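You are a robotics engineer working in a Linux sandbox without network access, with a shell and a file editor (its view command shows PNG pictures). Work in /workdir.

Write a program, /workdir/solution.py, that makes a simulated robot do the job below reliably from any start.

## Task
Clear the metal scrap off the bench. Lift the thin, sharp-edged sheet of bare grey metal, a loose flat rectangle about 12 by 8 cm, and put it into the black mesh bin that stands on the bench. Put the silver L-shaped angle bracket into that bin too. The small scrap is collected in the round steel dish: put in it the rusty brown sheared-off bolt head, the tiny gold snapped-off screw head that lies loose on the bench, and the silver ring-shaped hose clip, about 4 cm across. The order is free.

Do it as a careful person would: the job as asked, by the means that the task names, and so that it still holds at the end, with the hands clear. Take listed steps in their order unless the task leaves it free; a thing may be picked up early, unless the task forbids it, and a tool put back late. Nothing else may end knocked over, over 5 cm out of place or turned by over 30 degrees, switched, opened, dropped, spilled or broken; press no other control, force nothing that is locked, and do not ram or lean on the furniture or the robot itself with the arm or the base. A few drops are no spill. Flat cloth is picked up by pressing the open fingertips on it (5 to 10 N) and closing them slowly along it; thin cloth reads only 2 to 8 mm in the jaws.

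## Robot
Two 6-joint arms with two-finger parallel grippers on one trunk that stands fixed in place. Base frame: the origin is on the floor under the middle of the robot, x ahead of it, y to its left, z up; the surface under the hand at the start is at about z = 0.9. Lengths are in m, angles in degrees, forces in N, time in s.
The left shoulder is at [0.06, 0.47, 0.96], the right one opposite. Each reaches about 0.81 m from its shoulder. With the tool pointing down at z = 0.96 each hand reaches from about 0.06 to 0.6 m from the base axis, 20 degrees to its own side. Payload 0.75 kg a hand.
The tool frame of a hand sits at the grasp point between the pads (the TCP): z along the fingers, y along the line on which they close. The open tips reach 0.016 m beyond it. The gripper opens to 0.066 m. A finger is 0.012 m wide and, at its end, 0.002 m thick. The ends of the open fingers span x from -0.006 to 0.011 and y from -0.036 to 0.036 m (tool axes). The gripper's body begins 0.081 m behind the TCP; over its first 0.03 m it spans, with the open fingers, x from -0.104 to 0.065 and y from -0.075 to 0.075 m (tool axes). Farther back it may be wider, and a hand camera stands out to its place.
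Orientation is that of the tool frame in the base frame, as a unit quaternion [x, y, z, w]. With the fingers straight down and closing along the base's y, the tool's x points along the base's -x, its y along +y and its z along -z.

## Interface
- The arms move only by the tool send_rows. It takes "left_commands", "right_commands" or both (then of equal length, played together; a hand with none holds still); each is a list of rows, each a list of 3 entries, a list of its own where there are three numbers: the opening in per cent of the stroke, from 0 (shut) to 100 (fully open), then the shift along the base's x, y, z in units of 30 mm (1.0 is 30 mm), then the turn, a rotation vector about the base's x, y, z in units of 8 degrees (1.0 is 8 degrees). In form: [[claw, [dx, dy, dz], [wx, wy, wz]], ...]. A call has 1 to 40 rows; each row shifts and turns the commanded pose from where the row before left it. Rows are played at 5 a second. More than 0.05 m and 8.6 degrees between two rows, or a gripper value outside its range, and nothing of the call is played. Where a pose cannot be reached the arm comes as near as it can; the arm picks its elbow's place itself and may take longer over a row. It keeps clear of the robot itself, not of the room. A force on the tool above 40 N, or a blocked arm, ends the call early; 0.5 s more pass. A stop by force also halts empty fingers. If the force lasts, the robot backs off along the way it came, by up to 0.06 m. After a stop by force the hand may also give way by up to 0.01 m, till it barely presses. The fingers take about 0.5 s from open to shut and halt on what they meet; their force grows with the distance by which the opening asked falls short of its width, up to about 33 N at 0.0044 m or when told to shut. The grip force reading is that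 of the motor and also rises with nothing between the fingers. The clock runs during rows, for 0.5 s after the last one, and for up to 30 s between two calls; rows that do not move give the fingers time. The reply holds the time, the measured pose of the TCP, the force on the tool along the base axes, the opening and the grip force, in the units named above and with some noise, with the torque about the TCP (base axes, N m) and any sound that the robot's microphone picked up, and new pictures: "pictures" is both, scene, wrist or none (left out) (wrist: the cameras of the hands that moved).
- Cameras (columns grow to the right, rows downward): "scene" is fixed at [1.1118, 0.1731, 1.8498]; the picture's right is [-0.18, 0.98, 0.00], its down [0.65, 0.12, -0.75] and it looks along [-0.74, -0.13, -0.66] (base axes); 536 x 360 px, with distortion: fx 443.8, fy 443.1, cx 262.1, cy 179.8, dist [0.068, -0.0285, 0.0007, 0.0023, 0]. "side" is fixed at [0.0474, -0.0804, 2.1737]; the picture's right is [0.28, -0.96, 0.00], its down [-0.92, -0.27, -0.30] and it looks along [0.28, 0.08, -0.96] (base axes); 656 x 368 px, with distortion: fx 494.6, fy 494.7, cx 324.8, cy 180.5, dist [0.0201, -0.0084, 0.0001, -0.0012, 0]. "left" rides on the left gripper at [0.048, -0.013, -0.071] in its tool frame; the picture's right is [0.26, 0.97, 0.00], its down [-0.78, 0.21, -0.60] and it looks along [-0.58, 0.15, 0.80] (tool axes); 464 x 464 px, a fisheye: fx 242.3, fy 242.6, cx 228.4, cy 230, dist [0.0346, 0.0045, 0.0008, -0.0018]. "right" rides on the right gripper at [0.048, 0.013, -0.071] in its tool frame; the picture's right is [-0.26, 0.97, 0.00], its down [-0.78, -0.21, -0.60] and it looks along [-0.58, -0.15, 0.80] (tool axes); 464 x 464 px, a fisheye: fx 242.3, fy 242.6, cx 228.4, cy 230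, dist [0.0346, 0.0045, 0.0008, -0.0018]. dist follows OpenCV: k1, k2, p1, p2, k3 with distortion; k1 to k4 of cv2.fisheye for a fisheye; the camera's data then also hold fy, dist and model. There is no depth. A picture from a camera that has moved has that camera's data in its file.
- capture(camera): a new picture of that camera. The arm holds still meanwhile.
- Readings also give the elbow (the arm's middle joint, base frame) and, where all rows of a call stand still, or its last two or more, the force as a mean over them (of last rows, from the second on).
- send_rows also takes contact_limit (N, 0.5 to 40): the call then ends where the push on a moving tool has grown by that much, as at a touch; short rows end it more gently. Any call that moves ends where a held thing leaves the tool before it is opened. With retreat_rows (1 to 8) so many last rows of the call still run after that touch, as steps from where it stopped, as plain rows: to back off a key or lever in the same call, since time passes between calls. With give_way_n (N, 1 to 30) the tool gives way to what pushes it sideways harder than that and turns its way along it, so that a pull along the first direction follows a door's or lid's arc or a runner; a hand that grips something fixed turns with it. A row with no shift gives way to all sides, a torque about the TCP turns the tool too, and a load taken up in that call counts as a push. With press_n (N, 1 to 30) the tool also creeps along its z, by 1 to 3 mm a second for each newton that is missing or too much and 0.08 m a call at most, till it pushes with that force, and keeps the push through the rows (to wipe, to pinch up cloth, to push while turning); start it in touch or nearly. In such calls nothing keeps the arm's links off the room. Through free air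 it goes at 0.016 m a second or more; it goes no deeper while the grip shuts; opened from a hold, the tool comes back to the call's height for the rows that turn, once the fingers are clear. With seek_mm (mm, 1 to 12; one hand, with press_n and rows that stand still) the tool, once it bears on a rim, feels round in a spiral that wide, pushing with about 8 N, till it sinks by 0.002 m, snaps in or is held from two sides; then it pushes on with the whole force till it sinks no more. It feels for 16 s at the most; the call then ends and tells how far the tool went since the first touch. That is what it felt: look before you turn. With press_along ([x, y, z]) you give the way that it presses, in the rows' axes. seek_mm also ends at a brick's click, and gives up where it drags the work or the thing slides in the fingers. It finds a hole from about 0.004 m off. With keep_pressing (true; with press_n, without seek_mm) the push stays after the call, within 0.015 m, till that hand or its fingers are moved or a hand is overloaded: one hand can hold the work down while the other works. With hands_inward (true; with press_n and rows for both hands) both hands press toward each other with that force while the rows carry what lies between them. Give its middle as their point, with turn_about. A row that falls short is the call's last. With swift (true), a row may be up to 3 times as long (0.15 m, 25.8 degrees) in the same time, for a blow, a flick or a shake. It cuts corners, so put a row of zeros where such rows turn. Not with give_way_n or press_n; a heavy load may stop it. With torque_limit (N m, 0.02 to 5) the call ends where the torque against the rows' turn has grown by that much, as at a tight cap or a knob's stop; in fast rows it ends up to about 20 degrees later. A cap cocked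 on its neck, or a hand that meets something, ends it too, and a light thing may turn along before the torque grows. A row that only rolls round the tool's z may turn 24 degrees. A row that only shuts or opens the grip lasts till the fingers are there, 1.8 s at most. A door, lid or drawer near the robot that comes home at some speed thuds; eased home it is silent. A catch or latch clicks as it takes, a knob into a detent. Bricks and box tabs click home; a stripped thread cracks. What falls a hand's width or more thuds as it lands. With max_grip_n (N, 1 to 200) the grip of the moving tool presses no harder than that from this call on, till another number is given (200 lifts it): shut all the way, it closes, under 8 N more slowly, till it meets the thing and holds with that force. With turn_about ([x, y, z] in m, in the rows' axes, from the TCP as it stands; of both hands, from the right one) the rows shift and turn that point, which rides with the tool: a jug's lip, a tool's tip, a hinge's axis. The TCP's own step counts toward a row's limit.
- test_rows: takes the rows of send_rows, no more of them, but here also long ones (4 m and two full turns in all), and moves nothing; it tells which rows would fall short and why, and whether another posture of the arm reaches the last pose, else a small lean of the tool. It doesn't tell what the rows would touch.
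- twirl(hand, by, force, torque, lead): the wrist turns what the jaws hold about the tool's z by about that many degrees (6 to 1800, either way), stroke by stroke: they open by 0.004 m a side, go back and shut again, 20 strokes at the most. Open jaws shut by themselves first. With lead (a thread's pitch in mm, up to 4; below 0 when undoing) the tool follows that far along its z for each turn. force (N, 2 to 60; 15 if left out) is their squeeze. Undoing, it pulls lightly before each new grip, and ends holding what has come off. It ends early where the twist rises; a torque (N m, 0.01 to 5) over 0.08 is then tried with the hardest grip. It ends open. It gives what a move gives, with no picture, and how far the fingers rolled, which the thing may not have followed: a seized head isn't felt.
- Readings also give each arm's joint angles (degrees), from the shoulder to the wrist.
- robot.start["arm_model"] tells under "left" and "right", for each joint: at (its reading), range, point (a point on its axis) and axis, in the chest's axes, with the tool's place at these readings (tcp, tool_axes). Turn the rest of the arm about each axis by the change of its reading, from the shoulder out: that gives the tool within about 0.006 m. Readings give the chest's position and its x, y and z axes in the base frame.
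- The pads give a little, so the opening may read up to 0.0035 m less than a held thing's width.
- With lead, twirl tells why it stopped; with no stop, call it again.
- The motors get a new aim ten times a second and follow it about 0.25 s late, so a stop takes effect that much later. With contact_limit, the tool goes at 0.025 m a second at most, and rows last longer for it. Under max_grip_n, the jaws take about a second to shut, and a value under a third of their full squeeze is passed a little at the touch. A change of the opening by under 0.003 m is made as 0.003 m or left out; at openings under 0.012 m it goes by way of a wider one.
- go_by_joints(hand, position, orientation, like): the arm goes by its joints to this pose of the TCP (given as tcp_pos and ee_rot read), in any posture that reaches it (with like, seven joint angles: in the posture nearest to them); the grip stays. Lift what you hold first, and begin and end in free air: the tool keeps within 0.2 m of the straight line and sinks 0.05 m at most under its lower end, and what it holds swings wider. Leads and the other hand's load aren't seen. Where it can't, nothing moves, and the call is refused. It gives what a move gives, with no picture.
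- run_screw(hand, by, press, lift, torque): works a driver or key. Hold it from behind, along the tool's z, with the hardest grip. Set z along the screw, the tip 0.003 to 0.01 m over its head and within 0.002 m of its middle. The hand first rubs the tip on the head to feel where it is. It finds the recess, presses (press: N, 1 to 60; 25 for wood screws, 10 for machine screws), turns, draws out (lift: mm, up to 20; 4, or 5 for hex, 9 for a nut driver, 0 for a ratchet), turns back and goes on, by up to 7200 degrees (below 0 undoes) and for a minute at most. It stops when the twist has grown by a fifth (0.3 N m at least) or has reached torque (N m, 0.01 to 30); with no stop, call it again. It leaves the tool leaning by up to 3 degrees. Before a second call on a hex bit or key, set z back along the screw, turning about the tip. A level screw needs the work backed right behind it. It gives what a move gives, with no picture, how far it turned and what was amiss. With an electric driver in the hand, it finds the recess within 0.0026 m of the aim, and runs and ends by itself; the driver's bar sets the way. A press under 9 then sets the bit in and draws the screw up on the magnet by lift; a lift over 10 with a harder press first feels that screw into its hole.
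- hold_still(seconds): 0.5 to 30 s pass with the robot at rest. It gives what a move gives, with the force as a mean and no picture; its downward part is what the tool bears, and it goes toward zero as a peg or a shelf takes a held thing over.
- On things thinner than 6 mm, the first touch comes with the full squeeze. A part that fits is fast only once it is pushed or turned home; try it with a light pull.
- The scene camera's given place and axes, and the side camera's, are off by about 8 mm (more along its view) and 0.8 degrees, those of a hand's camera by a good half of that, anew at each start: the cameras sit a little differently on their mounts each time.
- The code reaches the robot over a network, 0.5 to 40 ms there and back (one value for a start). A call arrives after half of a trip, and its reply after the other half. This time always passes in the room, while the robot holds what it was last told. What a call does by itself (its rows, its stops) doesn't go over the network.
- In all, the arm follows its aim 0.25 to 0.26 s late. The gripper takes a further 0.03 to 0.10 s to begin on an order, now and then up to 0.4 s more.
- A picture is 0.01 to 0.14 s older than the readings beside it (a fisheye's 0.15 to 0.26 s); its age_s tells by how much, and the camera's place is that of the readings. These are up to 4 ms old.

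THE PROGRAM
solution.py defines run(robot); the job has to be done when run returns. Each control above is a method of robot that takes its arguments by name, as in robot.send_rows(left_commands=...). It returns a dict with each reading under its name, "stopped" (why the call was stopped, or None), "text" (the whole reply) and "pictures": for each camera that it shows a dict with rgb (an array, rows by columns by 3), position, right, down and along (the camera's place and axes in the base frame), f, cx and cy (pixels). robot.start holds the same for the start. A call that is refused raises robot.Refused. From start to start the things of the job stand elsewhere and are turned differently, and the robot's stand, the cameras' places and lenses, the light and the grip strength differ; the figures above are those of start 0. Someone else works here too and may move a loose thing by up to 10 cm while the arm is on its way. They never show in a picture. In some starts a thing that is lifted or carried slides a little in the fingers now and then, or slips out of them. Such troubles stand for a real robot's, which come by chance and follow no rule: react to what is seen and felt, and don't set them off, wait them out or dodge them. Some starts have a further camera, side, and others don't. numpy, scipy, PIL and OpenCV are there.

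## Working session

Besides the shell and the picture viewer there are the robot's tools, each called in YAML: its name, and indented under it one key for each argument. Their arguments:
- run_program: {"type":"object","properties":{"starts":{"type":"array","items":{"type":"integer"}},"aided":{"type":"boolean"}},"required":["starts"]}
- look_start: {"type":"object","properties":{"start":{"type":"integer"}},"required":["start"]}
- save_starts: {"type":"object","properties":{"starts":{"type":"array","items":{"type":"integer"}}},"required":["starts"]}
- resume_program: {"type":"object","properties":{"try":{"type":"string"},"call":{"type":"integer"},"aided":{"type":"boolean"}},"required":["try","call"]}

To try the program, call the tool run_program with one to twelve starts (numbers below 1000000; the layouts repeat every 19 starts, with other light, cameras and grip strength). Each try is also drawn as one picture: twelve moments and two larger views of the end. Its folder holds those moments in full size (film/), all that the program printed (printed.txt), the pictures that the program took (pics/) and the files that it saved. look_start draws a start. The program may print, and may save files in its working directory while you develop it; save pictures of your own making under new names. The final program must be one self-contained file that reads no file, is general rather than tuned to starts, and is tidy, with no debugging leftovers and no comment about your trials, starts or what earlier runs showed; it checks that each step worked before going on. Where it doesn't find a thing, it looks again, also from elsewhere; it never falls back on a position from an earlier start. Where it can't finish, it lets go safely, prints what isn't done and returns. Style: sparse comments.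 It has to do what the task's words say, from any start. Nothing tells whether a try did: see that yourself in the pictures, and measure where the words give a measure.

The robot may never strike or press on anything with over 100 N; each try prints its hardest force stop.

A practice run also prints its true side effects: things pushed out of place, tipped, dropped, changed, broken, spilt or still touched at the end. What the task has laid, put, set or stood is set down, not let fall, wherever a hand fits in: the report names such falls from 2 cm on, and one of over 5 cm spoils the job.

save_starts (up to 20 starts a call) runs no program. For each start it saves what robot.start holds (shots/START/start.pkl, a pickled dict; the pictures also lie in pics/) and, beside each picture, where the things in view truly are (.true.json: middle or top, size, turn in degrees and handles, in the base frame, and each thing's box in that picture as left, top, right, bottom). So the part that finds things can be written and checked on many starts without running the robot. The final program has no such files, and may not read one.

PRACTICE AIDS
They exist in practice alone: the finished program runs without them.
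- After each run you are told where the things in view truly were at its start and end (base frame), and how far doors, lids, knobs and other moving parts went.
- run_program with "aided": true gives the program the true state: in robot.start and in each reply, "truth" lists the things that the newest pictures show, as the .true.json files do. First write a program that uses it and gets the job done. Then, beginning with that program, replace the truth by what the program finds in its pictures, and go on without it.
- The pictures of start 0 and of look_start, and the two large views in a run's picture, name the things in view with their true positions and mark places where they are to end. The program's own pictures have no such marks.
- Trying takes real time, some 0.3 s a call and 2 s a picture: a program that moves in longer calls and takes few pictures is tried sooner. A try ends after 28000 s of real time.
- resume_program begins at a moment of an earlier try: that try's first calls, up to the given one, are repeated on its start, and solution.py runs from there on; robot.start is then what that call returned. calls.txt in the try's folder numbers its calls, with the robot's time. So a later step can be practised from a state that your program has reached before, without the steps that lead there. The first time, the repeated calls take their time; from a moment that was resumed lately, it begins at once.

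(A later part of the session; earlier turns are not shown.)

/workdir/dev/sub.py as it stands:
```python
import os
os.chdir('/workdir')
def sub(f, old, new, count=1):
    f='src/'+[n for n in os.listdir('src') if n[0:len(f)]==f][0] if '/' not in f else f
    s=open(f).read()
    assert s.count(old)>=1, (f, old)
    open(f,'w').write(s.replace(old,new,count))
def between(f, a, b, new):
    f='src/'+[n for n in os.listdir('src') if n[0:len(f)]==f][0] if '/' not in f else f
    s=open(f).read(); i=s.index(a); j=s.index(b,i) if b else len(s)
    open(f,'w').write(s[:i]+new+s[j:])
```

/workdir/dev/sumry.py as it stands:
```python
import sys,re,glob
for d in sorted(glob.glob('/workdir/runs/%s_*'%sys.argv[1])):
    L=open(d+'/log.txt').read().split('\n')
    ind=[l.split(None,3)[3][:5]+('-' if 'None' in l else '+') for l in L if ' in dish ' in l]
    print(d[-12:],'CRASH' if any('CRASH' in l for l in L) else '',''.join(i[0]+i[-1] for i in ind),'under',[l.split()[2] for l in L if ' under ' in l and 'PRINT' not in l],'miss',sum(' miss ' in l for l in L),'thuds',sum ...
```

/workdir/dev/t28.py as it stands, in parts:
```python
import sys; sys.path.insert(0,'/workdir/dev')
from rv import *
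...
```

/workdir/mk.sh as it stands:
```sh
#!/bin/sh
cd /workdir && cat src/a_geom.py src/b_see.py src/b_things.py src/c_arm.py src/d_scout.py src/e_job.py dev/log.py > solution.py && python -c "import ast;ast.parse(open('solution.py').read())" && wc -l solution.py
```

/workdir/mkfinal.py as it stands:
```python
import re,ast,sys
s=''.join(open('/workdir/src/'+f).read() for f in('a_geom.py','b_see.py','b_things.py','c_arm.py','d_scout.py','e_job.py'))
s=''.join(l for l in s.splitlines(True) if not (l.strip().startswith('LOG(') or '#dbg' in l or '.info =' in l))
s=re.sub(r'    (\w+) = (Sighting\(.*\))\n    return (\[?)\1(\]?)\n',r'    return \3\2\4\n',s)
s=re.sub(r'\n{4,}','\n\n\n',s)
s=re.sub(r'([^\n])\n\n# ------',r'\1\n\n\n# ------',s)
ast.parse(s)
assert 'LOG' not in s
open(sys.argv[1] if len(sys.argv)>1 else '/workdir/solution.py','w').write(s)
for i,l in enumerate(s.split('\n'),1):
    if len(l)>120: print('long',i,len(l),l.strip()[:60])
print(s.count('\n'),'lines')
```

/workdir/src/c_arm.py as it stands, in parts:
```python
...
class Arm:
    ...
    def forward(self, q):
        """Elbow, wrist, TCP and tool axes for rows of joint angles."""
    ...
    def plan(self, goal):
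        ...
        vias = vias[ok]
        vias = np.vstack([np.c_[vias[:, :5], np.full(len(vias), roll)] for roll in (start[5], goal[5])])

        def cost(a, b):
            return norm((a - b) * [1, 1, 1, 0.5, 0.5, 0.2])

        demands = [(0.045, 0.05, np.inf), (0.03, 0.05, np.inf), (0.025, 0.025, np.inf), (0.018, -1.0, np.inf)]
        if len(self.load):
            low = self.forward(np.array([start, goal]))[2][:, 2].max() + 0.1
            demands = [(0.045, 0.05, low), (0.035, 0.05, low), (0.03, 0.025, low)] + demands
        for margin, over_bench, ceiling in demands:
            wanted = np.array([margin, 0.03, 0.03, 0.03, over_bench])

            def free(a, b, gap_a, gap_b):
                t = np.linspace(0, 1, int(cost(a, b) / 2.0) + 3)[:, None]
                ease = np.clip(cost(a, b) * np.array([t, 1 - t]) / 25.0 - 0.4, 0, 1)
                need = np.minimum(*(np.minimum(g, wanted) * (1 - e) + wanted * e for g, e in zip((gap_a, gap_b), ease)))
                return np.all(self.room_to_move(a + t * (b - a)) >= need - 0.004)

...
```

```bash
cd /workdir && python - <<'EOF'
import sys; sys.path.insert(0,'/workdir/dev')
from sub import *
sub('c','''            low = self.forward(np.array([start, goal]))[2][:, 2].max() + 0.1
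            demands = [(0.045, 0.05, low), (0.035, 0.05, low), (0.03, 0.025, low)] + demands
''','''            top = self.forward(np.array([start, goal]))[2][:, 2].max()
            demands[:0] = [(0.045, 0.05, top + 0.05), (0.045, 0.05, top + 0.1), (0.035, 0.05, top + 0.1),
                           (0.03, 0.025, top + 0.1)]
''')
EOF
python dev/plan_low.py
```

```text
0 clip n3 z1.00 len0.24 bin0.052 x0.03 t0 | bolt n2 z1.00 len0.13 bin0.062 x0.09 t0 | screw n3 z1.01 len0.38 bin0.049 x0.01 t0 |
1 clip n3 z1.00 len0.33 bin0.044 x0.02 t0 | bolt n2 z1.00 len0.16 bin0.187 x0.05 t0 | screw n2 z1.00 len0.18 bin0.089 x0.07 t0 |
2 clip n3 z1.00 len0.25 bin0.053 x0.06 t0 | bolt n2 z1.00 len0.14 bin0.138 x0.08 t0 | screw n3 z1.00 len0.31 bin0.041 x0.07 t0 |
3 clip n4 z1.01 len0.37 bin0.047 x0.02 t0 | bolt n2 z1.00 len0.13 bin0.066 x0.11 t0 | screw n4 z1.08 len0.45 bin0.028 x0.03 t1 |
4 clip n2 z1.00 len0.26 bin0.062 x0.07 t0 | bolt n2 z1.00 len0.19 bin0.068 x0.15 t0 | screw n2 z1.00 len0.28 bin0.061 x0.03 t0 |
5 clip n2 z1.00 len0.23 bin0.080 x0.04 t0 | bolt n2 z1.00 len0.11 bin0.188 x0.10 t0 | screw n3 z1.00 len0.27 bin0.046 x0.05 t0 |
6 clip n2 z1.00 len0.15 bin0.079 x0.12 t0 | bolt n2 z1.00 len0.10 bin0.160 x0.13 t0 | screw n3 z1.08 len0.41 bin0.041 x0.01 t0 |
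7 clip n3 z1.00 len0.34 bin0.046 x0.08 t0 | bolt n2 z1.00 len0.16 bin0.134 x0.08 t0 | screw n3 z1.00 len0.29 bin0.066 x0.01 t0 |
8 clip n3 z1.00 len0.37 bin0.050 x0.05 t0 | bolt n2 z1.00 len0.13 bin0.195 x0.08 t0 | screw n3 z1.01 len0.41 bin0.048 x0.05 t0 |
9 clip n2 z1.00 len0.16 bin0.056 x0.09 t0 | bolt n2 z1.01 len0.18 bin0.117 x0.04 t0 | screw relay |
10 clip n3 z1.00 len0.28 bin0.046 x0.03 t0 | bolt n2 z1.00 len0.15 bin0.061 x0.07 t0 | screw n3 z1.00 len0.33 bin0.042 x0.10 t0 |
11 clip n3 z1.01 len0.36 bin0.056 x0.02 t0 | bolt n2 z1.01 len0.20 bin0.094 x0.05 t0 | screw n2 z1.00 len0.16 bin0.068 x0.09 t0 |
12 clip n2 z1.00 len0.18 bin0.051 x0.19 t0 | bolt n2 z1.00 len0.16 bin0.177 x0.04 t0 | screw n2 z1.00 len0.24 bin0.116 x0.00 t0 |
13 clip n2 z1.00 len0.18 bin0.055 x0.14 t0 | bolt n2 z1.00 len0.20 bin0.191 x0.02 t0 | screw n3 z1.00 len0.39 bin0.036 x0.08 t0 |
14 clip n3 z1.00 len0.20 bin0.045 x0.08 t0 | bolt n2 z1.00 len0.16 bin0.099 x0.18 t0 | screw n3 z1.00 len0.19 bin0.050 x0.11 t0 |
15 clip n3 z1.00 len0.34 bin0.045 x0.03 t0 | bolt n2 z1.00 len0.16 bin0.058 x0.20 t0 | screw n2 z1.00 len0.20 bin0.046 x0.12 t0 |
16 clip n2 z1.00 len0.20 bin0.110 x0.14 t0 | bolt n2 z1.00 len0.12 bin0.254 x0.11 t0 | screw n2 z1.00 len0.26 bin0.101 x0.07 t0 |
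17 clip n3 z1.02 len0.35 bin0.042 x0.04 t0 | bolt n2 z1.00 len0.09 bin0.064 x0.21 t0 | screw n4 z1.08 len0.45 bin0.043 x0.05 t0 |
18 clip n2 z1.00 len0.14 bin0.063 x0.13 t0 | bolt n2 z1.01 len0.23 bin0.081 x0.01 t0 | screw n3 z1.01 len0.32 bin0.049 x0.01 t0 |
```

```bash
cd /workdir && ./mk.sh && python mkfinal.py /tmp/final_try.py
```

```text
1696 solution.py
1629 lines
```

run_program:
  starts: [418,420,421,423,424,425,426,427,429,433,435,436]

```text
start 418: the program ran to its end; ended at 471 s after 364 calls; force stops 0; side effects: none; picture: runs/024_start418/film.png
truly, at the start (base frame, m): box cover plate middle [0.38, -0.42, 0.901], turned -90.0 degrees; waste paper basket middle [0.517, -0.136, 1.045], turned 179.0 degrees; angle bracket middle [0.465, -0.41, 0.925], turned -13.0 degrees; sheared bolt head middle [0.343, 0.09, 0.905], turned -147.0 degrees; steel parts dish middle [0.484, 0.115, 0.921], turned 11.0 degrees; snapped screw head middle [0.26, -0.064, 0.904], turned 51.0 degrees; hose clip middle [0.283, 0.036, 0.906], turned 137.0 degrees
truly, at the end (base frame, m): box cover plate middle [0.498, -0.101, 0.905], turned -148.0 degrees; waste paper basket middle [0.521, -0.135, 1.045], turned 180.0 degrees; angle bracket middle [0.529, -0.175, 0.921], turned 18.0 degrees; sheared bolt head middle [0.455, 0.129, 0.919], turned -175.0 degrees; steel parts dish middle [0.484, 0.114, 0.921], turned 12.0 degrees; snapped screw head middle [0.459, 0.086, 0.918], turned 0.0 degrees; hose clip middle [0.501, 0.112, 0.92], turned -96.0 degrees
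truly, parts that move: clear bit cover turns from 0 (shut) to 200 (open) degrees: 200 at the start, 200 to 200 on the way, 200 at the end; purple case lid turns from 0 (shut) to 191 (open) degrees: 190.6 at the start, 190.6 to 190.6 on the way, 190.6 at the end
Setback: the left arm did not get there (stopped in row 8 (left hand): the held thing left the tool; the commanded pose is now the measured one).
All the scrap is cleared.

start 420: the program ran to its end; ended at 544 s after 395 calls; force stops 0; side effects: none; picture: runs/024_start420/film.png
truly, at the start (base frame, m): box cover plate middle [0.38, -0.32, 0.901], turned -90.0 degrees; waste paper basket middle [0.53, -0.1, 1.045], turned -90.0 degrees; angle bracket middle [0.498, -0.466, 0.925], turned 122.0 degrees; sheared bolt head middle [0.334, 0.2, 0.905], turned -80.0 degrees; steel parts dish middle [0.487, 0.232, 0.921], turned 95.0 degrees; snapped screw head middle [0.322, -0.012, 0.904], turned -75.0 degrees; hose clip middle [0.309, 0.101, 0.906], turned 27.0 degrees
truly, at the end (base frame, m): box cover plate middle [0.515, -0.072, 0.905], turned -107.0 degrees; waste paper basket middle [0.53, -0.099, 1.045], turned -90.0 degrees; angle bracket middle [0.585, -0.095, 0.929], turned 34.0 degrees; sheared bolt head middle [0.459, 0.249, 0.919], turned -67.0 degrees; steel parts dish middle [0.487, 0.232, 0.921], turned 95.0 degrees; snapped screw head middle [0.469, 0.178, 0.918], turned 30.0 degrees; hose clip middle [0.504, 0.228, 0.92], turned 40.0 degrees
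truly, parts that move: purple case lid turns from 0 (shut) to 191 (open) degrees: 190.6 at the start, 190.6 to 190.6 on the way, 190.6 at the end; gauge spindle turns from 0 (shut) to 122 (open) degrees: 0 at the start, 0 to 0 on the way, 0 at the end; clear bit cover turns from 0 (shut) to 200 (open) degrees: 200 at the start, 200 to 200 on the way, 200 at the end; red peak hand turns from 0 (shut) to 124 (open) degrees: 0 at the start, 0 to 0 on the way, 0 at the end
Setback: the left arm did not get there (stopped in row 2 (left hand): the held thing left the tool; the commanded pose is now the measured one).
Setback: the sheet is no longer under the hand.
All the scrap is cleared.

start 421: the program ran to its end; ended at 540 s after 392 calls; force stops 0; side effects: none; picture: runs/024_start421/film.png
truly, at the start (base frame, m): box cover plate middle [0.38, -0.12, 0.901], turned -90.0 degrees; waste paper basket middle [0.508, 0.127, 1.045], turned -174.0 degrees; angle bracket middle [0.461, -0.289, 0.925], turned 157.0 degrees; sheared bolt head middle [0.363, 0.452, 0.905], turned -68.0 degrees; steel parts dish middle [0.502, 0.377, 0.921], turned -70.0 degrees; snapped screw head middle [0.29, 0.095, 0.904], turned -149.0 degrees; hose clip middle [0.272, 0.211, 0.906], turned -147.0 degrees; ten millimetre washer middle [0.57, -0.615, 0.901], turned -65.0 degrees; ten millimetre nut middle [0.6, -0.565, 0.904], turned -90.0 degrees
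truly, at the end (base frame, m): box cover plate middle [0.528, 0.135, 0.923], turned -30.0 degrees; waste paper basket middle [0.51, 0.126, 1.045], turned -174.0 degrees; angle bracket middle [0.538, 0.201, 0.921], turned 55.0 degrees; sheared bolt head middle [0.473, 0.398, 0.919], turned -73.0 degrees; steel parts dish middle [0.5, 0.377, 0.921], turned -71.0 degrees; hose clip middle [0.525, 0.39, 0.919], turned -15.0 degrees; ten millimetre washer middle [0.57, -0.615, 0.901], turned -65.0 degrees; ten millimetre nut middle [0.6, -0.565, 0.904], turned -90.0 degrees
truly, parts that move: clear bit cover turns from 0 (shut) to 200 (open) degrees: 200 at the start, 200 to 200 on the way, 200 at the end; purple case lid turns from 0 (shut) to 191 (open) degrees: 190.6 at the start, 190.6 to 190.6 on the way, 190.6 at the end; gauge spindle turns from 0 (shut) to 122 (open) degrees: 0 at the start, 0 to 0 on the way, 0 at the end; red peak hand turns from 0 (shut) to 124 (open) degrees: 0 at the start, 0 to 0 on the way, 0 at the end
Setback: the left arm did not get there (stopped in row 8 (left hand): the held thing left the tool; the commanded pose is now the measured one).
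All the scrap is cleared.

start 423: the program ran to its end; ended at 428 s after 332 calls; force stops 0; side effects: none; picture: runs/024_start423/film.png
truly, at the start (base frame, m): box cover plate middle [0.43, -0.37, 0.901], turned -90.0 degrees; waste paper basket middle [0.568, -0.16, 1.045], turned -89.0 degrees; angle bracket middle [0.533, -0.491, 0.925], turned 1.0 degrees; sheared bolt head middle [0.404, 0.293, 0.905], turned -124.0 degrees; steel parts dish middle [0.521, 0.209, 0.921], turned -174.0 degrees; snapped screw head middle [0.353, -0.026, 0.904], turned 13.0 degrees; hose clip middle [0.342, 0.093, 0.906], turned 15.0 degrees
truly, at the end (base frame, m): box cover plate middle [0.585, -0.156, 0.907], turned 160.0 degrees; waste paper basket middle [0.57, -0.16, 1.045], turned -89.0 degrees; angle bracket middle [0.543, -0.18, 0.929], turned 40.0 degrees; sheared bolt head middle [0.495, 0.23, 0.919], turned -148.0 degrees; steel parts dish middle [0.522, 0.209, 0.921], turned -174.0 degrees; snapped screw head middle [0.497, 0.194, 0.918], turned 38.0 degrees; hose clip middle [0.548, 0.201, 0.92], turned 19.0 degrees
truly, parts that move: clear bit cover turns from 0 (shut) to 200 (open) degrees: 200 at the start, 200 to 200 on the way, 200 at the end; purple case lid turns from 0 (shut) to 191 (open) degrees: 190.6 at the start, 190.6 to 190.6 on the way, 190.6 at the end; gauge spindle turns from 0 (shut) to 122 (open) degrees: 0 at the start, 0 to 0 on the way, 0 at the end; red peak hand turns from 0 (shut) to 124 (open) degrees: 0 at the start, 0 to 0 on the way, 0 at the end
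All the scrap is cleared.

start 424: the program ran to its end; ended at 456 s after 359 calls; force stops 0; side effects: none; picture: runs/024_start424/film.png
truly, at the start (base frame, m): box cover plate middle [0.38, -0.32, 0.901], turned -90.0 degrees; waste paper basket middle [0.53, -0.1, 1.045], turned -90.0 degrees; angle bracket middle [0.451, -0.339, 0.925], turned -162.0 degrees; sheared bolt head middle [0.382, 0.31, 0.905], turned 115.0 degrees; steel parts dish middle [0.499, 0.243, 0.921], turned -166.0 degrees; snapped screw head middle [0.261, -0.039, 0.904], turned 114.0 degrees; hose clip middle [0.37, 0.224, 0.906], turned -1.0 degrees
truly, at the end (base frame, m): box cover plate middle [0.554, -0.128, 0.905], turned 134.0 degrees; waste paper basket middle [0.53, -0.102, 1.045], turned -90.0 degrees; angle bracket middle [0.508, -0.04, 0.921], turned 126.0 degrees; sheared bolt head middle [0.479, 0.265, 0.919], turned 116.0 degrees; steel parts dish middle [0.502, 0.244, 0.921], turned -168.0 degrees; snapped screw head middle [0.481, 0.225, 0.918], turned -134.0 degrees; hose clip middle [0.528, 0.238, 0.92], turned 51.0 degrees
truly, parts that move: purple case lid turns from 0 (shut) to 191 (open) degrees: 190.6 at the start, 190.6 to 190.6 on the way, 190.6 at the end; clear bit cover turns from 0 (shut) to 200 (open) degrees: 200 at the start, 200 to 200 on the way, 200 at the end; red peak hand turns from 0 (shut) to 124 (open) degrees: 0 at the start, 0 to 0 on the way, 0 at the end
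All the scrap is cleared.

start 425: the program ran to its end; ended at 503 s after 379 calls; force stops 0; side effects: none; picture: runs/024_start425/film.png
truly, at the start (base frame, m): box cover plate middle [0.38, -0.12, 0.901], turned -90.0 degrees; waste paper basket middle [0.539, 0.08, 1.045], turned 86.0 degrees; angle bracket middle [0.478, -0.267, 0.925], turned 53.0 degrees; sheared bolt head middle [0.328, 0.363, 0.905], turned -74.0 degrees; steel parts dish middle [0.486, 0.419, 0.921], turned 78.0 degrees; snapped screw head middle [0.257, 0.205, 0.904], turned 16.0 degrees; hose clip middle [0.341, 0.175, 0.906], turned -48.0 degrees; ten millimetre washer middle [0.57, -0.615, 0.901], turned -65.0 degrees; ten millimetre nut middle [0.6, -0.565, 0.904], turned -90.0 degrees
truly, at the end (base frame, m): box cover plate middle [0.533, 0.048, 0.905], turned -53.0 degrees; waste paper basket middle [0.539, 0.079, 1.045], turned 86.0 degrees; angle bracket middle [0.6, 0.079, 0.929], turned 111.0 degrees; steel parts dish middle [0.481, 0.418, 0.921], turned 79.0 degrees; hose clip middle [0.507, 0.41, 0.92], turned 64.0 degrees; ten millimetre washer middle [0.57, -0.615, 0.901], turned -65.0 degrees; ten millimetre nut middle [0.6, -0.565, 0.904], turned -90.0 degrees
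truly, parts that move: gauge spindle turns from 0 (shut) to 122 (open) degrees: 0 at the start, 0 to 0 on the way, 0 at the end; red peak hand turns from 0 (shut) to 124 (open) degrees: 0 at the start, 0 to 0 on the way, 0 at the end; clear bit cover turns from 0 (shut) to 200 (open) degrees: 200 at the start, 200 to 200 on the way, 200 at the end; purple case lid turns from 0 (shut) to 191 (open) degrees: 190.6 at the start, 190.6 to 190.6 on the way, 190.6 at the end
All the scrap is cleared.

start 426: the program ran to its end; ended at 476 s after 357 calls; force stops 0; side effects: none; picture: runs/024_start426/film.png
truly, at the start (base frame, m): box cover plate middle [0.38, -0.32, 0.901], turned -90.0 degrees; waste paper basket middle [0.521, -0.111, 1.045], turned -98.0 degrees; angle bracket middle [0.397, -0.435, 0.925], turned -80.0 degrees; sheared bolt head middle [0.326, 0.24, 0.905], turned -19.0 degrees; steel parts dish middle [0.451, 0.299, 0.921], turned -33.0 degrees; snapped screw head middle [0.323, -0.097, 0.904], turned 148.0 degrees; hose clip middle [0.296, -0.002, 0.906], turned -12.0 degrees
truly, at the end (base frame, m): box cover plate middle [0.489, -0.092, 0.905], turned -111.0 degrees; waste paper basket middle [0.522, -0.108, 1.045], turned -98.0 degrees; angle bracket middle [0.578, -0.11, 0.929], turned -174.0 degrees; sheared bolt head middle [0.428, 0.319, 0.919], turned -30.0 degrees; steel parts dish middle [0.451, 0.299, 0.921], turned -33.0 degrees; snapped screw head middle [0.426, 0.275, 0.918], turned -80.0 degrees; hose clip middle [0.472, 0.295, 0.92], turned 14.0 degrees
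truly, parts that move: gauge spindle turns from 0 (shut) to 122 (open) degrees: 0 at the start, 0 to 0 on the way, 0 at the end; red peak hand turns from 0 (shut) to 124 (open) degrees: 0 at the start, 0 to 0 on the way, 0 at the end; purple case lid turns from 0 (shut) to 191 (open) degrees: 190.6 at the start, 190.6 to 190.6 on the way, 190.6 at the end; clear bit cover turns from 0 (shut) to 200 (open) degrees: 200 at the start, 200 to 200 on the way, 200 at the end
All the scrap is cleared.

start 427: the program ran to its end; ended at 581 s after 401 calls; force stops 0; side effects: none; picture: runs/024_start427/film.png
truly, at the start (base frame, m): box cover plate middle [0.38, -0.42, 0.901], turned -90.0 degrees; waste paper basket middle [0.532, -0.16, 1.045], turned 82.0 degrees; angle bracket middle [0.406, -0.555, 0.925], turned 7.0 degrees; sheared bolt head middle [0.289, 0.234, 0.905], turned 71.0 degrees; steel parts dish middle [0.475, 0.134, 0.921], turned 87.0 degrees; snapped screw head middle [0.29, -0.191, 0.904], turned -30.0 degrees; hose clip middle [0.342, 0.077, 0.906], turned 50.0 degrees
truly, at the end (base frame, m): box cover plate middle [0.52, -0.149, 0.924], turned -140.0 degrees; waste paper basket middle [0.534, -0.158, 1.045], turned 83.0 degrees; angle bracket middle [0.561, -0.098, 0.908], turned 60.0 degrees; sheared bolt head middle [0.448, 0.151, 0.919], turned 85.0 degrees; steel parts dish middle [0.474, 0.133, 0.921], turned 88.0 degrees; snapped screw head middle [0.447, 0.112, 0.918], turned -77.0 degrees; hose clip middle [0.498, 0.129, 0.92], turned 56.0 degrees
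truly, parts that move: purple case lid turns from 0 (shut) to 191 (open) degrees: 190.6 at the start, 190.6 to 190.6 on the way, 190.6 at the end; clear bit cover turns from 0 (shut) to 200 (open) degrees: 200 at the start, 200 to 200 on the way, 200 at the end
All the scrap is cleared.

start 429: the program ran to its end; ended at 488 s after 367 calls; force stops 0; side effects: none; picture: runs/024_start429/film.png
truly, at the start (base frame, m): box cover plate middle [0.38, -0.12, 0.901], turned -90.0 degrees; waste paper basket middle [0.511, 0.131, 1.045], turned -80.0 degrees; angle bracket middle [0.473, -0.271, 0.925], turned 48.0 degrees; sheared bolt head middle [0.304, 0.375, 0.905], turned -46.0 degrees; steel parts dish middle [0.498, 0.458, 0.921], turned 103.0 degrees; snapped screw head middle [0.34, 0.358, 0.904], turned -8.0 degrees; hose clip middle [0.271, 0.23, 0.906], turned 110.0 degrees; ten millimetre washer middle [0.57, -0.615, 0.901], turned -65.0 degrees; ten millimetre nut middle [0.6, -0.565, 0.904], turned -90.0 degrees
truly, at the end (base frame, m): box cover plate middle [0.504, 0.096, 0.905], turned -101.0 degrees; waste paper basket middle [0.51, 0.13, 1.045], turned -80.0 degrees; angle bracket middle [0.522, 0.192, 0.929], turned -92.0 degrees; sheared bolt head middle [0.467, 0.474, 0.919], turned -38.0 degrees; steel parts dish middle [0.495, 0.456, 0.921], turned 105.0 degrees; hose clip middle [0.52, 0.452, 0.92], turned 111.0 degrees; ten millimetre washer middle [0.57, -0.615, 0.901], turned -65.0 degrees; ten millimetre nut middle [0.6, -0.565, 0.904], turned -90.0 degrees
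truly, parts that move: gauge spindle turns from 0 (shut) to 122 (open) degrees: 0 at the start, 0 to 0 on the way, 0 at the end; red peak hand turns from 0 (shut) to 124 (open) degrees: 0 at the start, 0 to 0 on the way, 0 at the end; purple case lid turns from 0 (shut) to 191 (open) degrees: 190.6 at the start, 190.6 to 190.6 on the way, 190.6 at the end; clear bit cover turns from 0 (shut) to 200 (open) degrees: 200 at the start, 200 to 200 on the way, 200 at the end
All the scrap is cleared.

start 433: the program ran to its end; ended at 396 s after 321 calls; force stops 0; side effects: none; picture: runs/024_start433/film.png
truly, at the start (base frame, m): box cover plate middle [0.38, -0.37, 0.901], turned -90.0 degrees; waste paper basket middle [0.533, -0.165, 1.045], turned 86.0 degrees; angle bracket middle [0.469, -0.482, 0.925], turned 89.0 degrees; sheared bolt head middle [0.451, 0.074, 0.905], turned 1.0 degrees; steel parts dish middle [0.477, 0.216, 0.921], turned 11.0 degrees; snapped screw head middle [0.373, 0.014, 0.904], turned -56.0 degrees; hose clip middle [0.281, -0.046, 0.906], turned 100.0 degrees
truly, at the end (base frame, m): box cover plate middle [0.522, -0.143, 0.905], turned -52.0 degrees; waste paper basket middle [0.531, -0.164, 1.045], turned 85.0 degrees; angle bracket middle [0.591, -0.113, 0.929], turned 136.0 degrees; sheared bolt head middle [0.45, 0.235, 0.919], turned -2.0 degrees; steel parts dish middle [0.476, 0.215, 0.921], turned 12.0 degrees; snapped screw head middle [0.447, 0.195, 0.918], turned -70.0 degrees; hose clip middle [0.502, 0.214, 0.92], turned 94.0 degrees
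truly, parts that move: purple case lid turns from 0 (shut) to 191 (open) degrees: 190.6 at the start, 190.6 to 190.6 on the way, 190.6 at the end; clear bit cover turns from 0 (shut) to 200 (open) degrees: 200 at the start, 200 to 200 on the way, 200 at the end; gauge spindle turns from 0 (shut) to 122 (open) degrees: 0 at the start, 0 to 0 on the way, 0 at the end; red peak hand turns from 0 (shut) to 124 (open) degrees: 0 at the start, 0 to 0 on the way, 0 at the end
All the scrap is cleared.

start 435: the program ran to its end; ended at 530 s after 388 calls; force stops 0; side effects: none; picture: runs/024_start435/film.png
truly, at the start (base frame, m): box cover plate middle [0.43, -0.17, 0.901], turned -90.0 degrees; waste paper basket middle [0.566, 0.1, 1.045], turned 89.0 degrees; angle bracket middle [0.523, -0.325, 0.925], turned 54.0 degrees; sheared bolt head middle [0.511, 0.445, 0.905], turned 27.0 degrees; steel parts dish middle [0.541, 0.333, 0.921], turned 83.0 degrees; snapped screw head middle [0.375, 0.129, 0.904], turned 90.0 degrees; hose clip middle [0.337, 0.217, 0.906], turned 60.0 degrees
truly, at the end (base frame, m): box cover plate middle [0.591, 0.102, 0.905], turned 30.0 degrees; waste paper basket middle [0.564, 0.101, 1.045], turned 88.0 degrees; angle bracket middle [0.519, 0.068, 0.929], turned 71.0 degrees; sheared bolt head middle [0.511, 0.352, 0.919], turned 93.0 degrees; steel parts dish middle [0.536, 0.334, 0.921], turned 81.0 degrees; hose clip middle [0.557, 0.339, 0.92], turned 138.0 degrees
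truly, parts that move: clear bit cover turns from 0 (shut) to 200 (open) degrees: 200 at the start, 200 to 200 on the way, 200 at the end; purple case lid turns from 0 (shut) to 191 (open) degrees: 190.6 at the start, 190.6 to 190.6 on the way, 190.6 at the end; gauge spindle turns from 0 (shut) to 122 (open) degrees: 0 at the start, 0 to 0 on the way, 0 at the end; red peak hand turns from 0 (shut) to 124 (open) degrees: 0 at the start, 0 to 0 on the way, 0 at the end
All the scrap is cleared.

start 436: the program ran to its end; ended at 1392 s after 1149 calls; force stops 0; side effects: none; picture: runs/024_start436/film.png
truly, at the start (base frame, m): box cover plate middle [0.38, -0.12, 0.901], turned -90.0 degrees; waste paper basket middle [0.53, 0.1, 1.045], turned -90.0 degrees; angle bracket middle [0.459, -0.278, 0.925], turned 56.0 degrees; sheared bolt head middle [0.255, 0.357, 0.905], turned -8.0 degrees; steel parts dish middle [0.5, 0.37, 0.921], turned -90.0 degrees; snapped screw head middle [0.257, 0.148, 0.904], turned 48.0 degrees; hose clip middle [0.38, 0.365, 0.906], turned -136.0 degrees; ten millimetre washer middle [0.57, -0.615, 0.901], turned -65.0 degrees; ten millimetre nut middle [0.6, -0.565, 0.904], turned -90.0 degrees
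truly, at the end (base frame, m): box cover plate middle [0.38, -0.12, 0.901], turned -90.0 degrees; waste paper basket middle [0.53, 0.1, 1.045], turned -90.0 degrees; angle bracket middle [0.459, -0.287, 0.925], turned 55.0 degrees; sheared bolt head middle [0.48, 0.308, 0.919], turned 75.0 degrees; steel parts dish middle [0.502, 0.291, 0.921], turned -91.0 degrees; snapped screw head middle [0.311, 0.093, 0.904], turned -5.0 degrees; hose clip middle [0.319, -0.001, 0.906], turned 79.0 degrees; ten millimetre washer middle [0.57, -0.615, 0.901], turned -65.0 degrees; ten millimetre nut middle [0.6, -0.565, 0.904], turned -90.0 degrees
truly, parts that move: clear bit cover turns from 0 (shut) to 200 (open) degrees: 200 at the start, 200 to 200 on the way, 200 at the end; purple case lid turns from 0 (shut) to 191 (open) degrees: 190.6 at the start, 190.6 to 190.6 on the way, 190.6 at the end; gauge spindle turns from 0 (shut) to 122 (open) degrees: 0 at the start, 0 to 0 on the way, 0 at the end; red peak hand turns from 0 (shut) to 124 (open) degrees: 0 at the start, 0 to 0 on the way, 0 at the end
Setback: there is no place to pass the screw on.
Setback: there is no place to pass the screw on.
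Setback: there is no place to pass the screw on.
Setback: there is no place to pass the screw on.
Setback: there is no place to pass the bracket on.
Setback: there is no place to pass the bracket on.
Setback: there is no place to pass the bracket on.
Setback: there is no place to pass the bracket on.
Setback: there is no way to take the sheet.
Setback: there is no way to take the sheet.
Setback: there is no way to take the sheet.
Setback: there is no way to take the sheet.
Setback: the jaws missed the clip.
Setback: there is no place to pass the bracket on.
Setback: there is no place to pass the bracket on.
Setback: there is no place to pass the bracket on.
Setback: there is no place to pass the bracket on.
Setback: there is no way to take the sheet.
Setback: there is no way to take the sheet.
Setback: there is no way to take the sheet.
Setback: there is no way to take the sheet.
Not done: clip, screw, bracket, sheet
```

```bash
cd /workdir && python dev/sumry.py 024; ls runs/024_start436 | head -20; grep -v -E "^\S* *(feel|aim|miss|drag)" runs/024_start436/log.txt | cut -c1-260 | head -90
```

```text
024_start418  c+b+s+ under ['1.0', '1.0'] miss 4 thuds 2
024_start420  c+b+s-s+ under ['0.0', '1.0', '1.0'] miss 3 thuds 2
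024_start421  c-c+b+s+ under ['1.0', '1.0'] miss 4 thuds 2
024_start423  c-c+b+s+ under ['1.0', '1.0'] miss 3 thuds 2
024_start424  c+b+s+ under ['1.0', '1.0', '0.98'] miss 3 thuds 2
024_start425  c+b+s+ under ['1.0', '1.0'] miss 3 thuds 2
024_start426  c-c-c+b+s+ under ['1.0', '1.0'] miss 3 thuds 2
024_start427  c+b+s+ under ['1.0', '1.0'] miss 4 thuds 2
024_start429  c-c-c+b+s+ under ['1.0', '1.0'] miss 3 thuds 2
024_start433  c+b+s+ under ['0.95', '1.0'] miss 3 thuds 2
024_start435  c-c+b+s+ under ['1.0', '1.0'] miss 3 thuds 2
024_start436  b+ under [] miss 17 thuds 0
calls.txt
film
film.png
log.txt
pics
printed.txt
solution.py
views.pkl
0 wood [0.181 0.272 4.999]
0 wood [0.283 0.33  4.882]
0 wood [0.223 0.313 5.058]
0 wood [0.246 0.338 4.977]
3 search right [ 0.42 -0.2   1.07] {'clip': [0.389, 0.364], 0.53, 'bolt': [0.259, 0.361], 0.86, 'bracket': [ 0.454, -0.279], 0.8, 'sheet': [ 0.38 , -0.119], 1.0}
7 search left [0.27 0.2  1.07] {'clip': [0.391, 0.359], 0.78, 'bolt': [0.259, 0.361], 0.86, 'screw': [0.262, 0.144], 1.0, 'bracket': [ 0.454, -0.279], 0.8, 'sheet': [ 0.38 , -0.119], 1.0}
7 hover clip left 1.6 [0.392 0.359 0.917] 10.0 -8.0 0
10 steady clip [0.3862, 0.362 ], 0.76, 140, None
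12 steady clip [0.3862, 0.3617], 0.76, 140, None
13 check bin [0.534, 0.117], 0.76 {'bin': [0.53170974, 0.11527642], 'dish': [0.501, 0.393]} [0.532 0.105]
33 gentle 0.0395 [5.  3.9 8.2]
34 grip clip 0.0393 [5.9 3.3 8.6]
36 hand over clip [ 0.309 -0.001  0.916] 5.4
56 hover clip left 0.9 [0.31  0.    0.916] 0.0 -128.0 0
59 steady clip [0.3106, 0.0015], 0.77, 45, None
61 steady clip [0.3106, 0.0015], 0.78, 45, None
62 check bin [0.534, 0.116], 0.76 {'bin': [0.53170974, 0.11527642], 'dish': [0.501, 0.393]} [0.532 0.105]
83 gentle 0.0403 [-2.4  5.1  2.2]
84 grip clip 0.04 [-2.7  4.1  3.4]
86 hand over clip [ 0.31  -0.001  0.916] 4.8
104 hover clip left 0.8 [ 0.309 -0.003  0.916] 0.0 -128.0 0
107 steady clip [ 0.3097, -0.0017], 0.78, 40, None
109 steady clip [ 0.3097, -0.0017], 0.78, 40, None
110 check bin [0.534, 0.115], 0.77 {'bin': [0.53170974, 0.11527642], 'dish': [0.501, 0.393]} [0.532 0.105]
130 gentle 0.0395 [  7.1 -13.5   8.3]
131 grip clip 0.0393 [  6.6 -13.2   9.2]
133 hand over clip [ 0.31  -0.001  0.916] 4.8
151 hover clip left 1.1 [ 0.311 -0.     0.917] 10.0 -142.0 0
154 steady clip [ 0.3114, -0.0002], 0.72, 40, None
156 steady clip [ 0.3114, -0.0003], 0.72, 35, None
157 check bin [0.534, 0.117], 0.77 {'bin': [0.53170974, 0.11527642], 'dish': [0.501, 0.393]} [0.532 0.105]
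178 gentle 0.0413 [-0.3 -0.3  5. ]
179 grip clip 0.0411 [-11.3  24.   -0.2]
180 hand over clip [ 0.31  -0.001  0.917] 4.8
197 hover bolt left 3.4 [0.26  0.361 0.916] 0.0 -0.0 0
200 steady bolt [0.2578, 0.3574], 0.76, 0, None
202 steady bolt [0.2578, 0.3574], 0.74, 0, None
203 check bin [0.534, 0.116], 0.76 {'bin': [0.53170974, 0.11527642], 'dish': [0.501, 0.393]} [0.532 0.105]
222 gentle 0.0122 [-3.   4.5 10. ]
223 grip bolt 0.0117 [ 0.   0.9 11.9]
228 dish [0.465 0.314 0.994] [0.502, 0.294], 0.98
231 dish [0.475 0.316 0.994] [0.504, 0.292], 1.0
250 in dish bolt [-0.021,  0.018], 0.72
250 hover screw left 4.3 [0.261 0.144 0.916] 0.0 180.0 0
254 steady screw [0.2598, 0.1472], 1.0, 0, None
256 steady screw [0.2599, 0.147 ], 1.0, 0, None
257 check bin [0.534, 0.116], 0.77 {'bin': [0.53170974, 0.11527642], 'dish': [0.501, 0.393]} [0.532 0.105]
277 gentle 0.0088 [ 2.  -4.5 11.4]
278 grip screw 0.0088 [ 1.  -2.9 11. ]
280 
280 PRINT Setback: there is no place to pass the screw on.
301 search left [0.27 0.2  1.07] {'screw': [0.261, 0.145], 1.0}
301 hover screw left 4.0 [0.262 0.145 0.917] 10.0 -0.0 0
304 steady screw [0.2607, 0.1452], 0.93, 0, None
306 steady screw [0.2606, 0.1453], 1.0, 0, None
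307 check bin [0.534, 0.116], 0.76 {'bin': [0.53170974, 0.11527642], 'dish': [0.501, 0.393]} [0.532 0.105]
327 gentle 0.0088 [ 0.6 -4.3 11.3]
328 grip screw 0.0088 [ 0.2 -3.2 11.2]
330 
330 PRINT Setback: there is no place to pass the screw on.
351 search left [0.27 0.2  1.07] {'screw': [0.263, 0.143], 1.0}
351 hover screw left 3.5 [0.264 0.143 0.917] 10.0 -0.0 0
354 steady screw [0.2622, 0.1431], 1.0, 0, None
356 steady screw [0.2621, 0.1434], 0.96, 0, None
357 check bin [0.534, 0.116], 0.76 {'bin': [0.53170974, 0.11527642], 'dish': [0.501, 0.393]} [0.532 0.105]
376 gentle 0.0086 [ 1.7 -5.3 10.9]
377 grip screw 0.0086 [-0.2 -2.6  8. ]
379 
379 PRINT Setback: there is no place to pass the screw on.
400 search left [0.27 0.2  1.07] {'screw': [0.265, 0.141], 1.0}
400 hover screw left 3.3 [0.265 0.141 0.917] 10.0 -0.0 0
403 steady screw [0.263 , 0.1413], 0.96, 0, None
405 steady screw [0.2631, 0.1413], 0.99, 0, None
406 check bin [0.534, 0.116], 0.76 {'bin': [0.53170974, 0.11527642], 'dish': [0.501, 0.393]} [0.532 0.105]
426 gentle 0.0088 [ 0.5 -3.  11.9]
427 grip screw 0.0088 [ 0.3 -4.  11.6]
429 
429 PRINT Setback: there is no place to pass the screw on.
447 hover bracket right 1.0 [ 0.441 -0.299  0.932] 0.0 -38.0 0
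451 steady bracket [ 0.4577, -0.2784], 0.88, 56, 'flat'
453 steady bracket [ 0.4577, -0.2785], 0.88, 56, 'flat'
454 check bin [0.534, 0.117], 0.76 {'bin': [0.53170974, 0.11527642], 'dish': [0.501, 0.393]} [0.532 0.105]
463 gentle 0.0021 [-5.  -2.9  1. ]
464 grip bracket 0.0016 [2.1 1.1 6.8]
466 
466 PRINT Setback: there is no place to pass the bracket on.
488 search right [ 0.42 -0.3   1.07] {'bracket': [ 0.456, -0.279], 0.88}
488 hover bracket right 1.0 [ 0.443 -0.298  0.932] 0.0 -38.0 0
491 steady bracket [ 0.4581, -0.2787], 0.89, 52, 'flat'
493 steady bracket [ 0.4581, -0.2787], 0.89, 52, 'flat'
```

View /workdir/runs/024_start436/film.png

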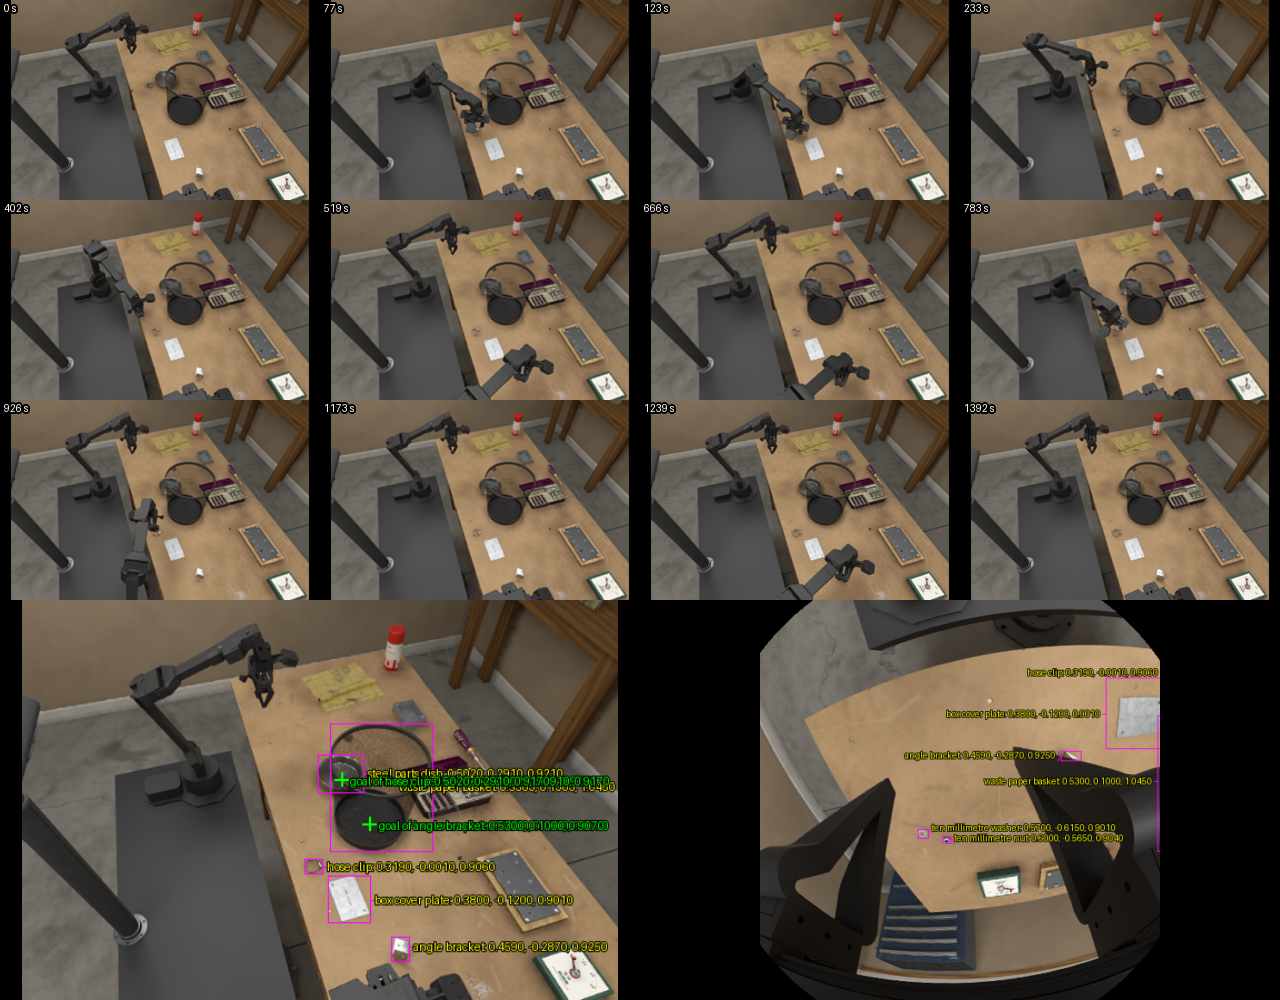

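```bash
cd /workdir && grep -v -E "^\S* *(feel|aim|miss|drag|steady|gentle)" runs/024_start436/log.txt | cut -c1-220 | sed -n 52,130p; cat dev/log.py
```

```text
447 hover bracket right 1.0 [ 0.441 -0.299  0.932] 0.0 -38.0 0
454 check bin [0.534, 0.117], 0.76 {'bin': [0.53170974, 0.11527642], 'dish': [0.501, 0.393]} [0.532 0.105]
464 grip bracket 0.0016 [2.1 1.1 6.8]
466 
466 PRINT Setback: there is no place to pass the bracket on.
488 search right [ 0.42 -0.3   1.07] {'bracket': [ 0.456, -0.279], 0.88}
488 hover bracket right 1.0 [ 0.443 -0.298  0.932] 0.0 -38.0 0
494 check bin [0.534, 0.116], 0.76 {'bin': [0.53170974, 0.11527642], 'dish': [0.501, 0.393]} [0.532 0.105]
504 grip bracket 0.0016 [ 1.1 -0.5  3.9]
506 
506 PRINT Setback: there is no place to pass the bracket on.
528 search right [ 0.42 -0.3   1.07] {'bracket': [ 0.456, -0.279], 0.87}
528 hover bracket right 1.0 [ 0.443 -0.298  0.932] 0.0 -38.0 0
534 check bin [0.534, 0.116], 0.77 {'bin': [0.53170974, 0.11527642], 'dish': [0.501, 0.393]} [0.532 0.105]
544 grip bracket 0.0016 [0.1 0.7 5.2]
546 
546 PRINT Setback: there is no place to pass the bracket on.
568 search right [ 0.42 -0.3   1.07] {'bracket': [ 0.456, -0.28 ], 0.86}
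568 hover bracket right 1.0 [ 0.443 -0.3    0.932] 0.0 -38.0 0
574 check bin [0.534, 0.116], 0.77 {'bin': [0.53170974, 0.11527642], 'dish': [0.501, 0.393]} [0.532 0.105]
584 grip bracket 0.0016 [ 1.  -0.2  5. ]
586 
586 PRINT Setback: there is no place to pass the bracket on.
605 
605 PRINT Setback: there is no way to take the sheet.
605 
605 PRINT Setback: there is no way to take the sheet.
605 
605 PRINT Setback: there is no way to take the sheet.
605 
605 PRINT Setback: there is no way to take the sheet.
605 hover clip left 2.1 [0.311 0.001 0.917] 10.0 -135.0 0
612 check bin [0.535, 0.116], 0.76 {'bin': [0.53170974, 0.11527642], 'dish': [0.501, 0.393]} [0.532 0.105]
633 grip clip 0.0395 [-0.2 -0.7 -0.3]
635 hand over clip [ 0.309 -0.001  0.919] 4.7
650 hover clip left 1.0 [0.31  0.001 0.917] 10.0 -135.0 0
656 check bin [0.534, 0.117], 0.76 {'bin': [0.53170974, 0.11527642], 'dish': [0.501, 0.393]} [0.532 0.105]
677 grip clip 0.04 [  6.2 -14.5   2. ]
679 hand over clip [ 0.309 -0.001  0.918] 4.7
696 hover clip left 1.1 [ 0.31  -0.001  0.917] 10.0 -150.0 0
702 check bin [0.534, 0.117], 0.77 {'bin': [0.53170974, 0.11527642], 'dish': [0.501, 0.393]} [0.532 0.105]
719 
719 PRINT Setback: the jaws missed the clip.
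726 search left [ 0.27 -0.    1.07] {'clip': [ 0.313, -0.001], 0.81}
726 hover clip right 3.5 [ 0.312 -0.001  0.917] 10.0 -165.0 0
733 check bin [0.534, 0.117], 0.77 {'bin': [0.53170974, 0.11527642], 'dish': [0.501, 0.393]} [0.532 0.105]
753 grip clip 0.0411 [-3.8 -3.2  3.1]
755 hand over clip [0.309 0.    0.919] 4.6
778 search right [ 0.27 -0.    1.07] {'screw': [0.265, 0.146], 0.58}
781 search right [ 0.42 -0.2   1.07] {'screw': [0.265, 0.146], 0.58}
785 search left [0.34 0.4  1.07] {'screw': [0.265, 0.146], 0.58}
785 hover screw left 3.1 [0.266 0.146 0.917] 10.0 -0.0 0
791 check bin [0.534, 0.115], 0.76 {'bin': [0.53170974, 0.11527642], 'dish': [0.501, 0.393]} [0.532 0.105]
811 grip screw 0.0086 [-1.9  0.4  4.6]
813 hand over screw [0.31  0.09  0.918] 15.1
833 hover screw left 2.6 [0.312 0.085 0.917] 20.0 -142.0 0
839 check bin [0.534, 0.116], 0.76 {'bin': [0.53170974, 0.11527642], 'dish': [0.501, 0.393]} [0.532 0.105]
860 grip screw 0.0086 [  4.1 -10.2   8.6]
862 hand over screw [0.309 0.089 0.917] 11.7
884 hover screw left 1.8 [0.312 0.09  0.917] 20.0 -142.0 0
890 check bin [0.534, 0.116], 0.76 {'bin': [0.53170974, 0.11527642], 'dish': [0.501, 0.393]} [0.532 0.105]
911 grip screw 0.0086 [-1.  4.  4.]
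913 hand over screw [0.309 0.089 0.916] 11.7
934 hover screw left 1.7 [0.31  0.089 0.917] 20.0 -142.0 0
940 check bin [0.534, 0.115], 0.77 {'bin': [0.53170974, 0.11527642], 'dish': [0.501, 0.393]} [0.532 0.105]
961 grip screw 0.0088 [  5.  -12.8  10.5]
963 hand over screw [0.309 0.089 0.917] 11.8
987 search left [ 0.27 -0.    1.07] {}
991 search right [ 0.42 -0.3   1.07] {'bracket': [ 0.457, -0.282], 0.87}
991 hover bracket right 1.0 [ 0.444 -0.302  0.932] 0.0 -38.0 0
997 check bin [0.534, 0.116], 0.76 {'bin': [0.53170974, 0.11527642], 'dish': [0.501, 0.393]} [0.532 0.105]
1007 grip bracket 0.0016 [5.5 1.6 7.4]
1009 
1009 PRINT Setback: there is no place to pass the bracket on.
1031 search right [ 0.42 -0.3   1.07] {'bracket': [ 0.457, -0.283], 0.86}
1031 hover bracket right 0.9 [ 0.444 -0.302  0.932] 0.0 -38.0 0
1037 check bin [0.534, 0.117], 0.76 {'bin': [0.53170974, 0.11527642], 'dish': [0.501, 0.393]} [0.532 0.105]
1047 grip bracket 0.0016 [-1.9 -0.7  4.1]
1049 


_LOG = []
_N = [0]
def LOG(*a):
    _LOG.append("%d " % _N[0] + " ".join(str(x) for x in a).replace("np.float64", "").replace("array", "").replace("(", "").replace(")", ""))
class _Robot:
    def __init__(self, r): self._r = r; self.start = r.start; self.Refused = r.Refused
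    def __getattr__(self, k):
        f = getattr(self._r, k)
        def g(**kw):
            _N[0] += 1
            r = f(**kw)
            for key in r:
                if ("sound" in key or "heard" in key) and r[key]: LOG("SOUND", key, r[key])
            return r
        return g
_run = run
def run(robot):
    np.set_printoptions(suppress=True, linewidth=200)
    import builtins, traceback, pickle
    views = {}
    init = View.__init__
    def keep(self, picture, room, wood=None, hand=None, mount=np.zeros(3), balls=()):
        init(self, picture, room, wood, hand, mount, balls)
        if wood is None: LOG("wood", self.wood.round(3))
        views[_N[0]] = dict(pic={k: v for k, v in picture.items() if k not in ("rgb", "truth")}, room=dict(room.__dict__), wood=wood, hand=hand, mount=mount, balls=balls)
    View.__init__ = keep
    def pr(*a):
        LOG("PRINT", *a); builtins.print(*a)
    globals()["print"] = pr
    try:
        _run(_Robot(robot))
    except Exception:
        LOG(traceback.format_exc()); builtins.print(traceback.format_exc()[-300:])
    open("log.txt", "w").write("\n".join(_LOG) + "\n")
    pickle.dump(views, open("views.pkl", "wb"))
```

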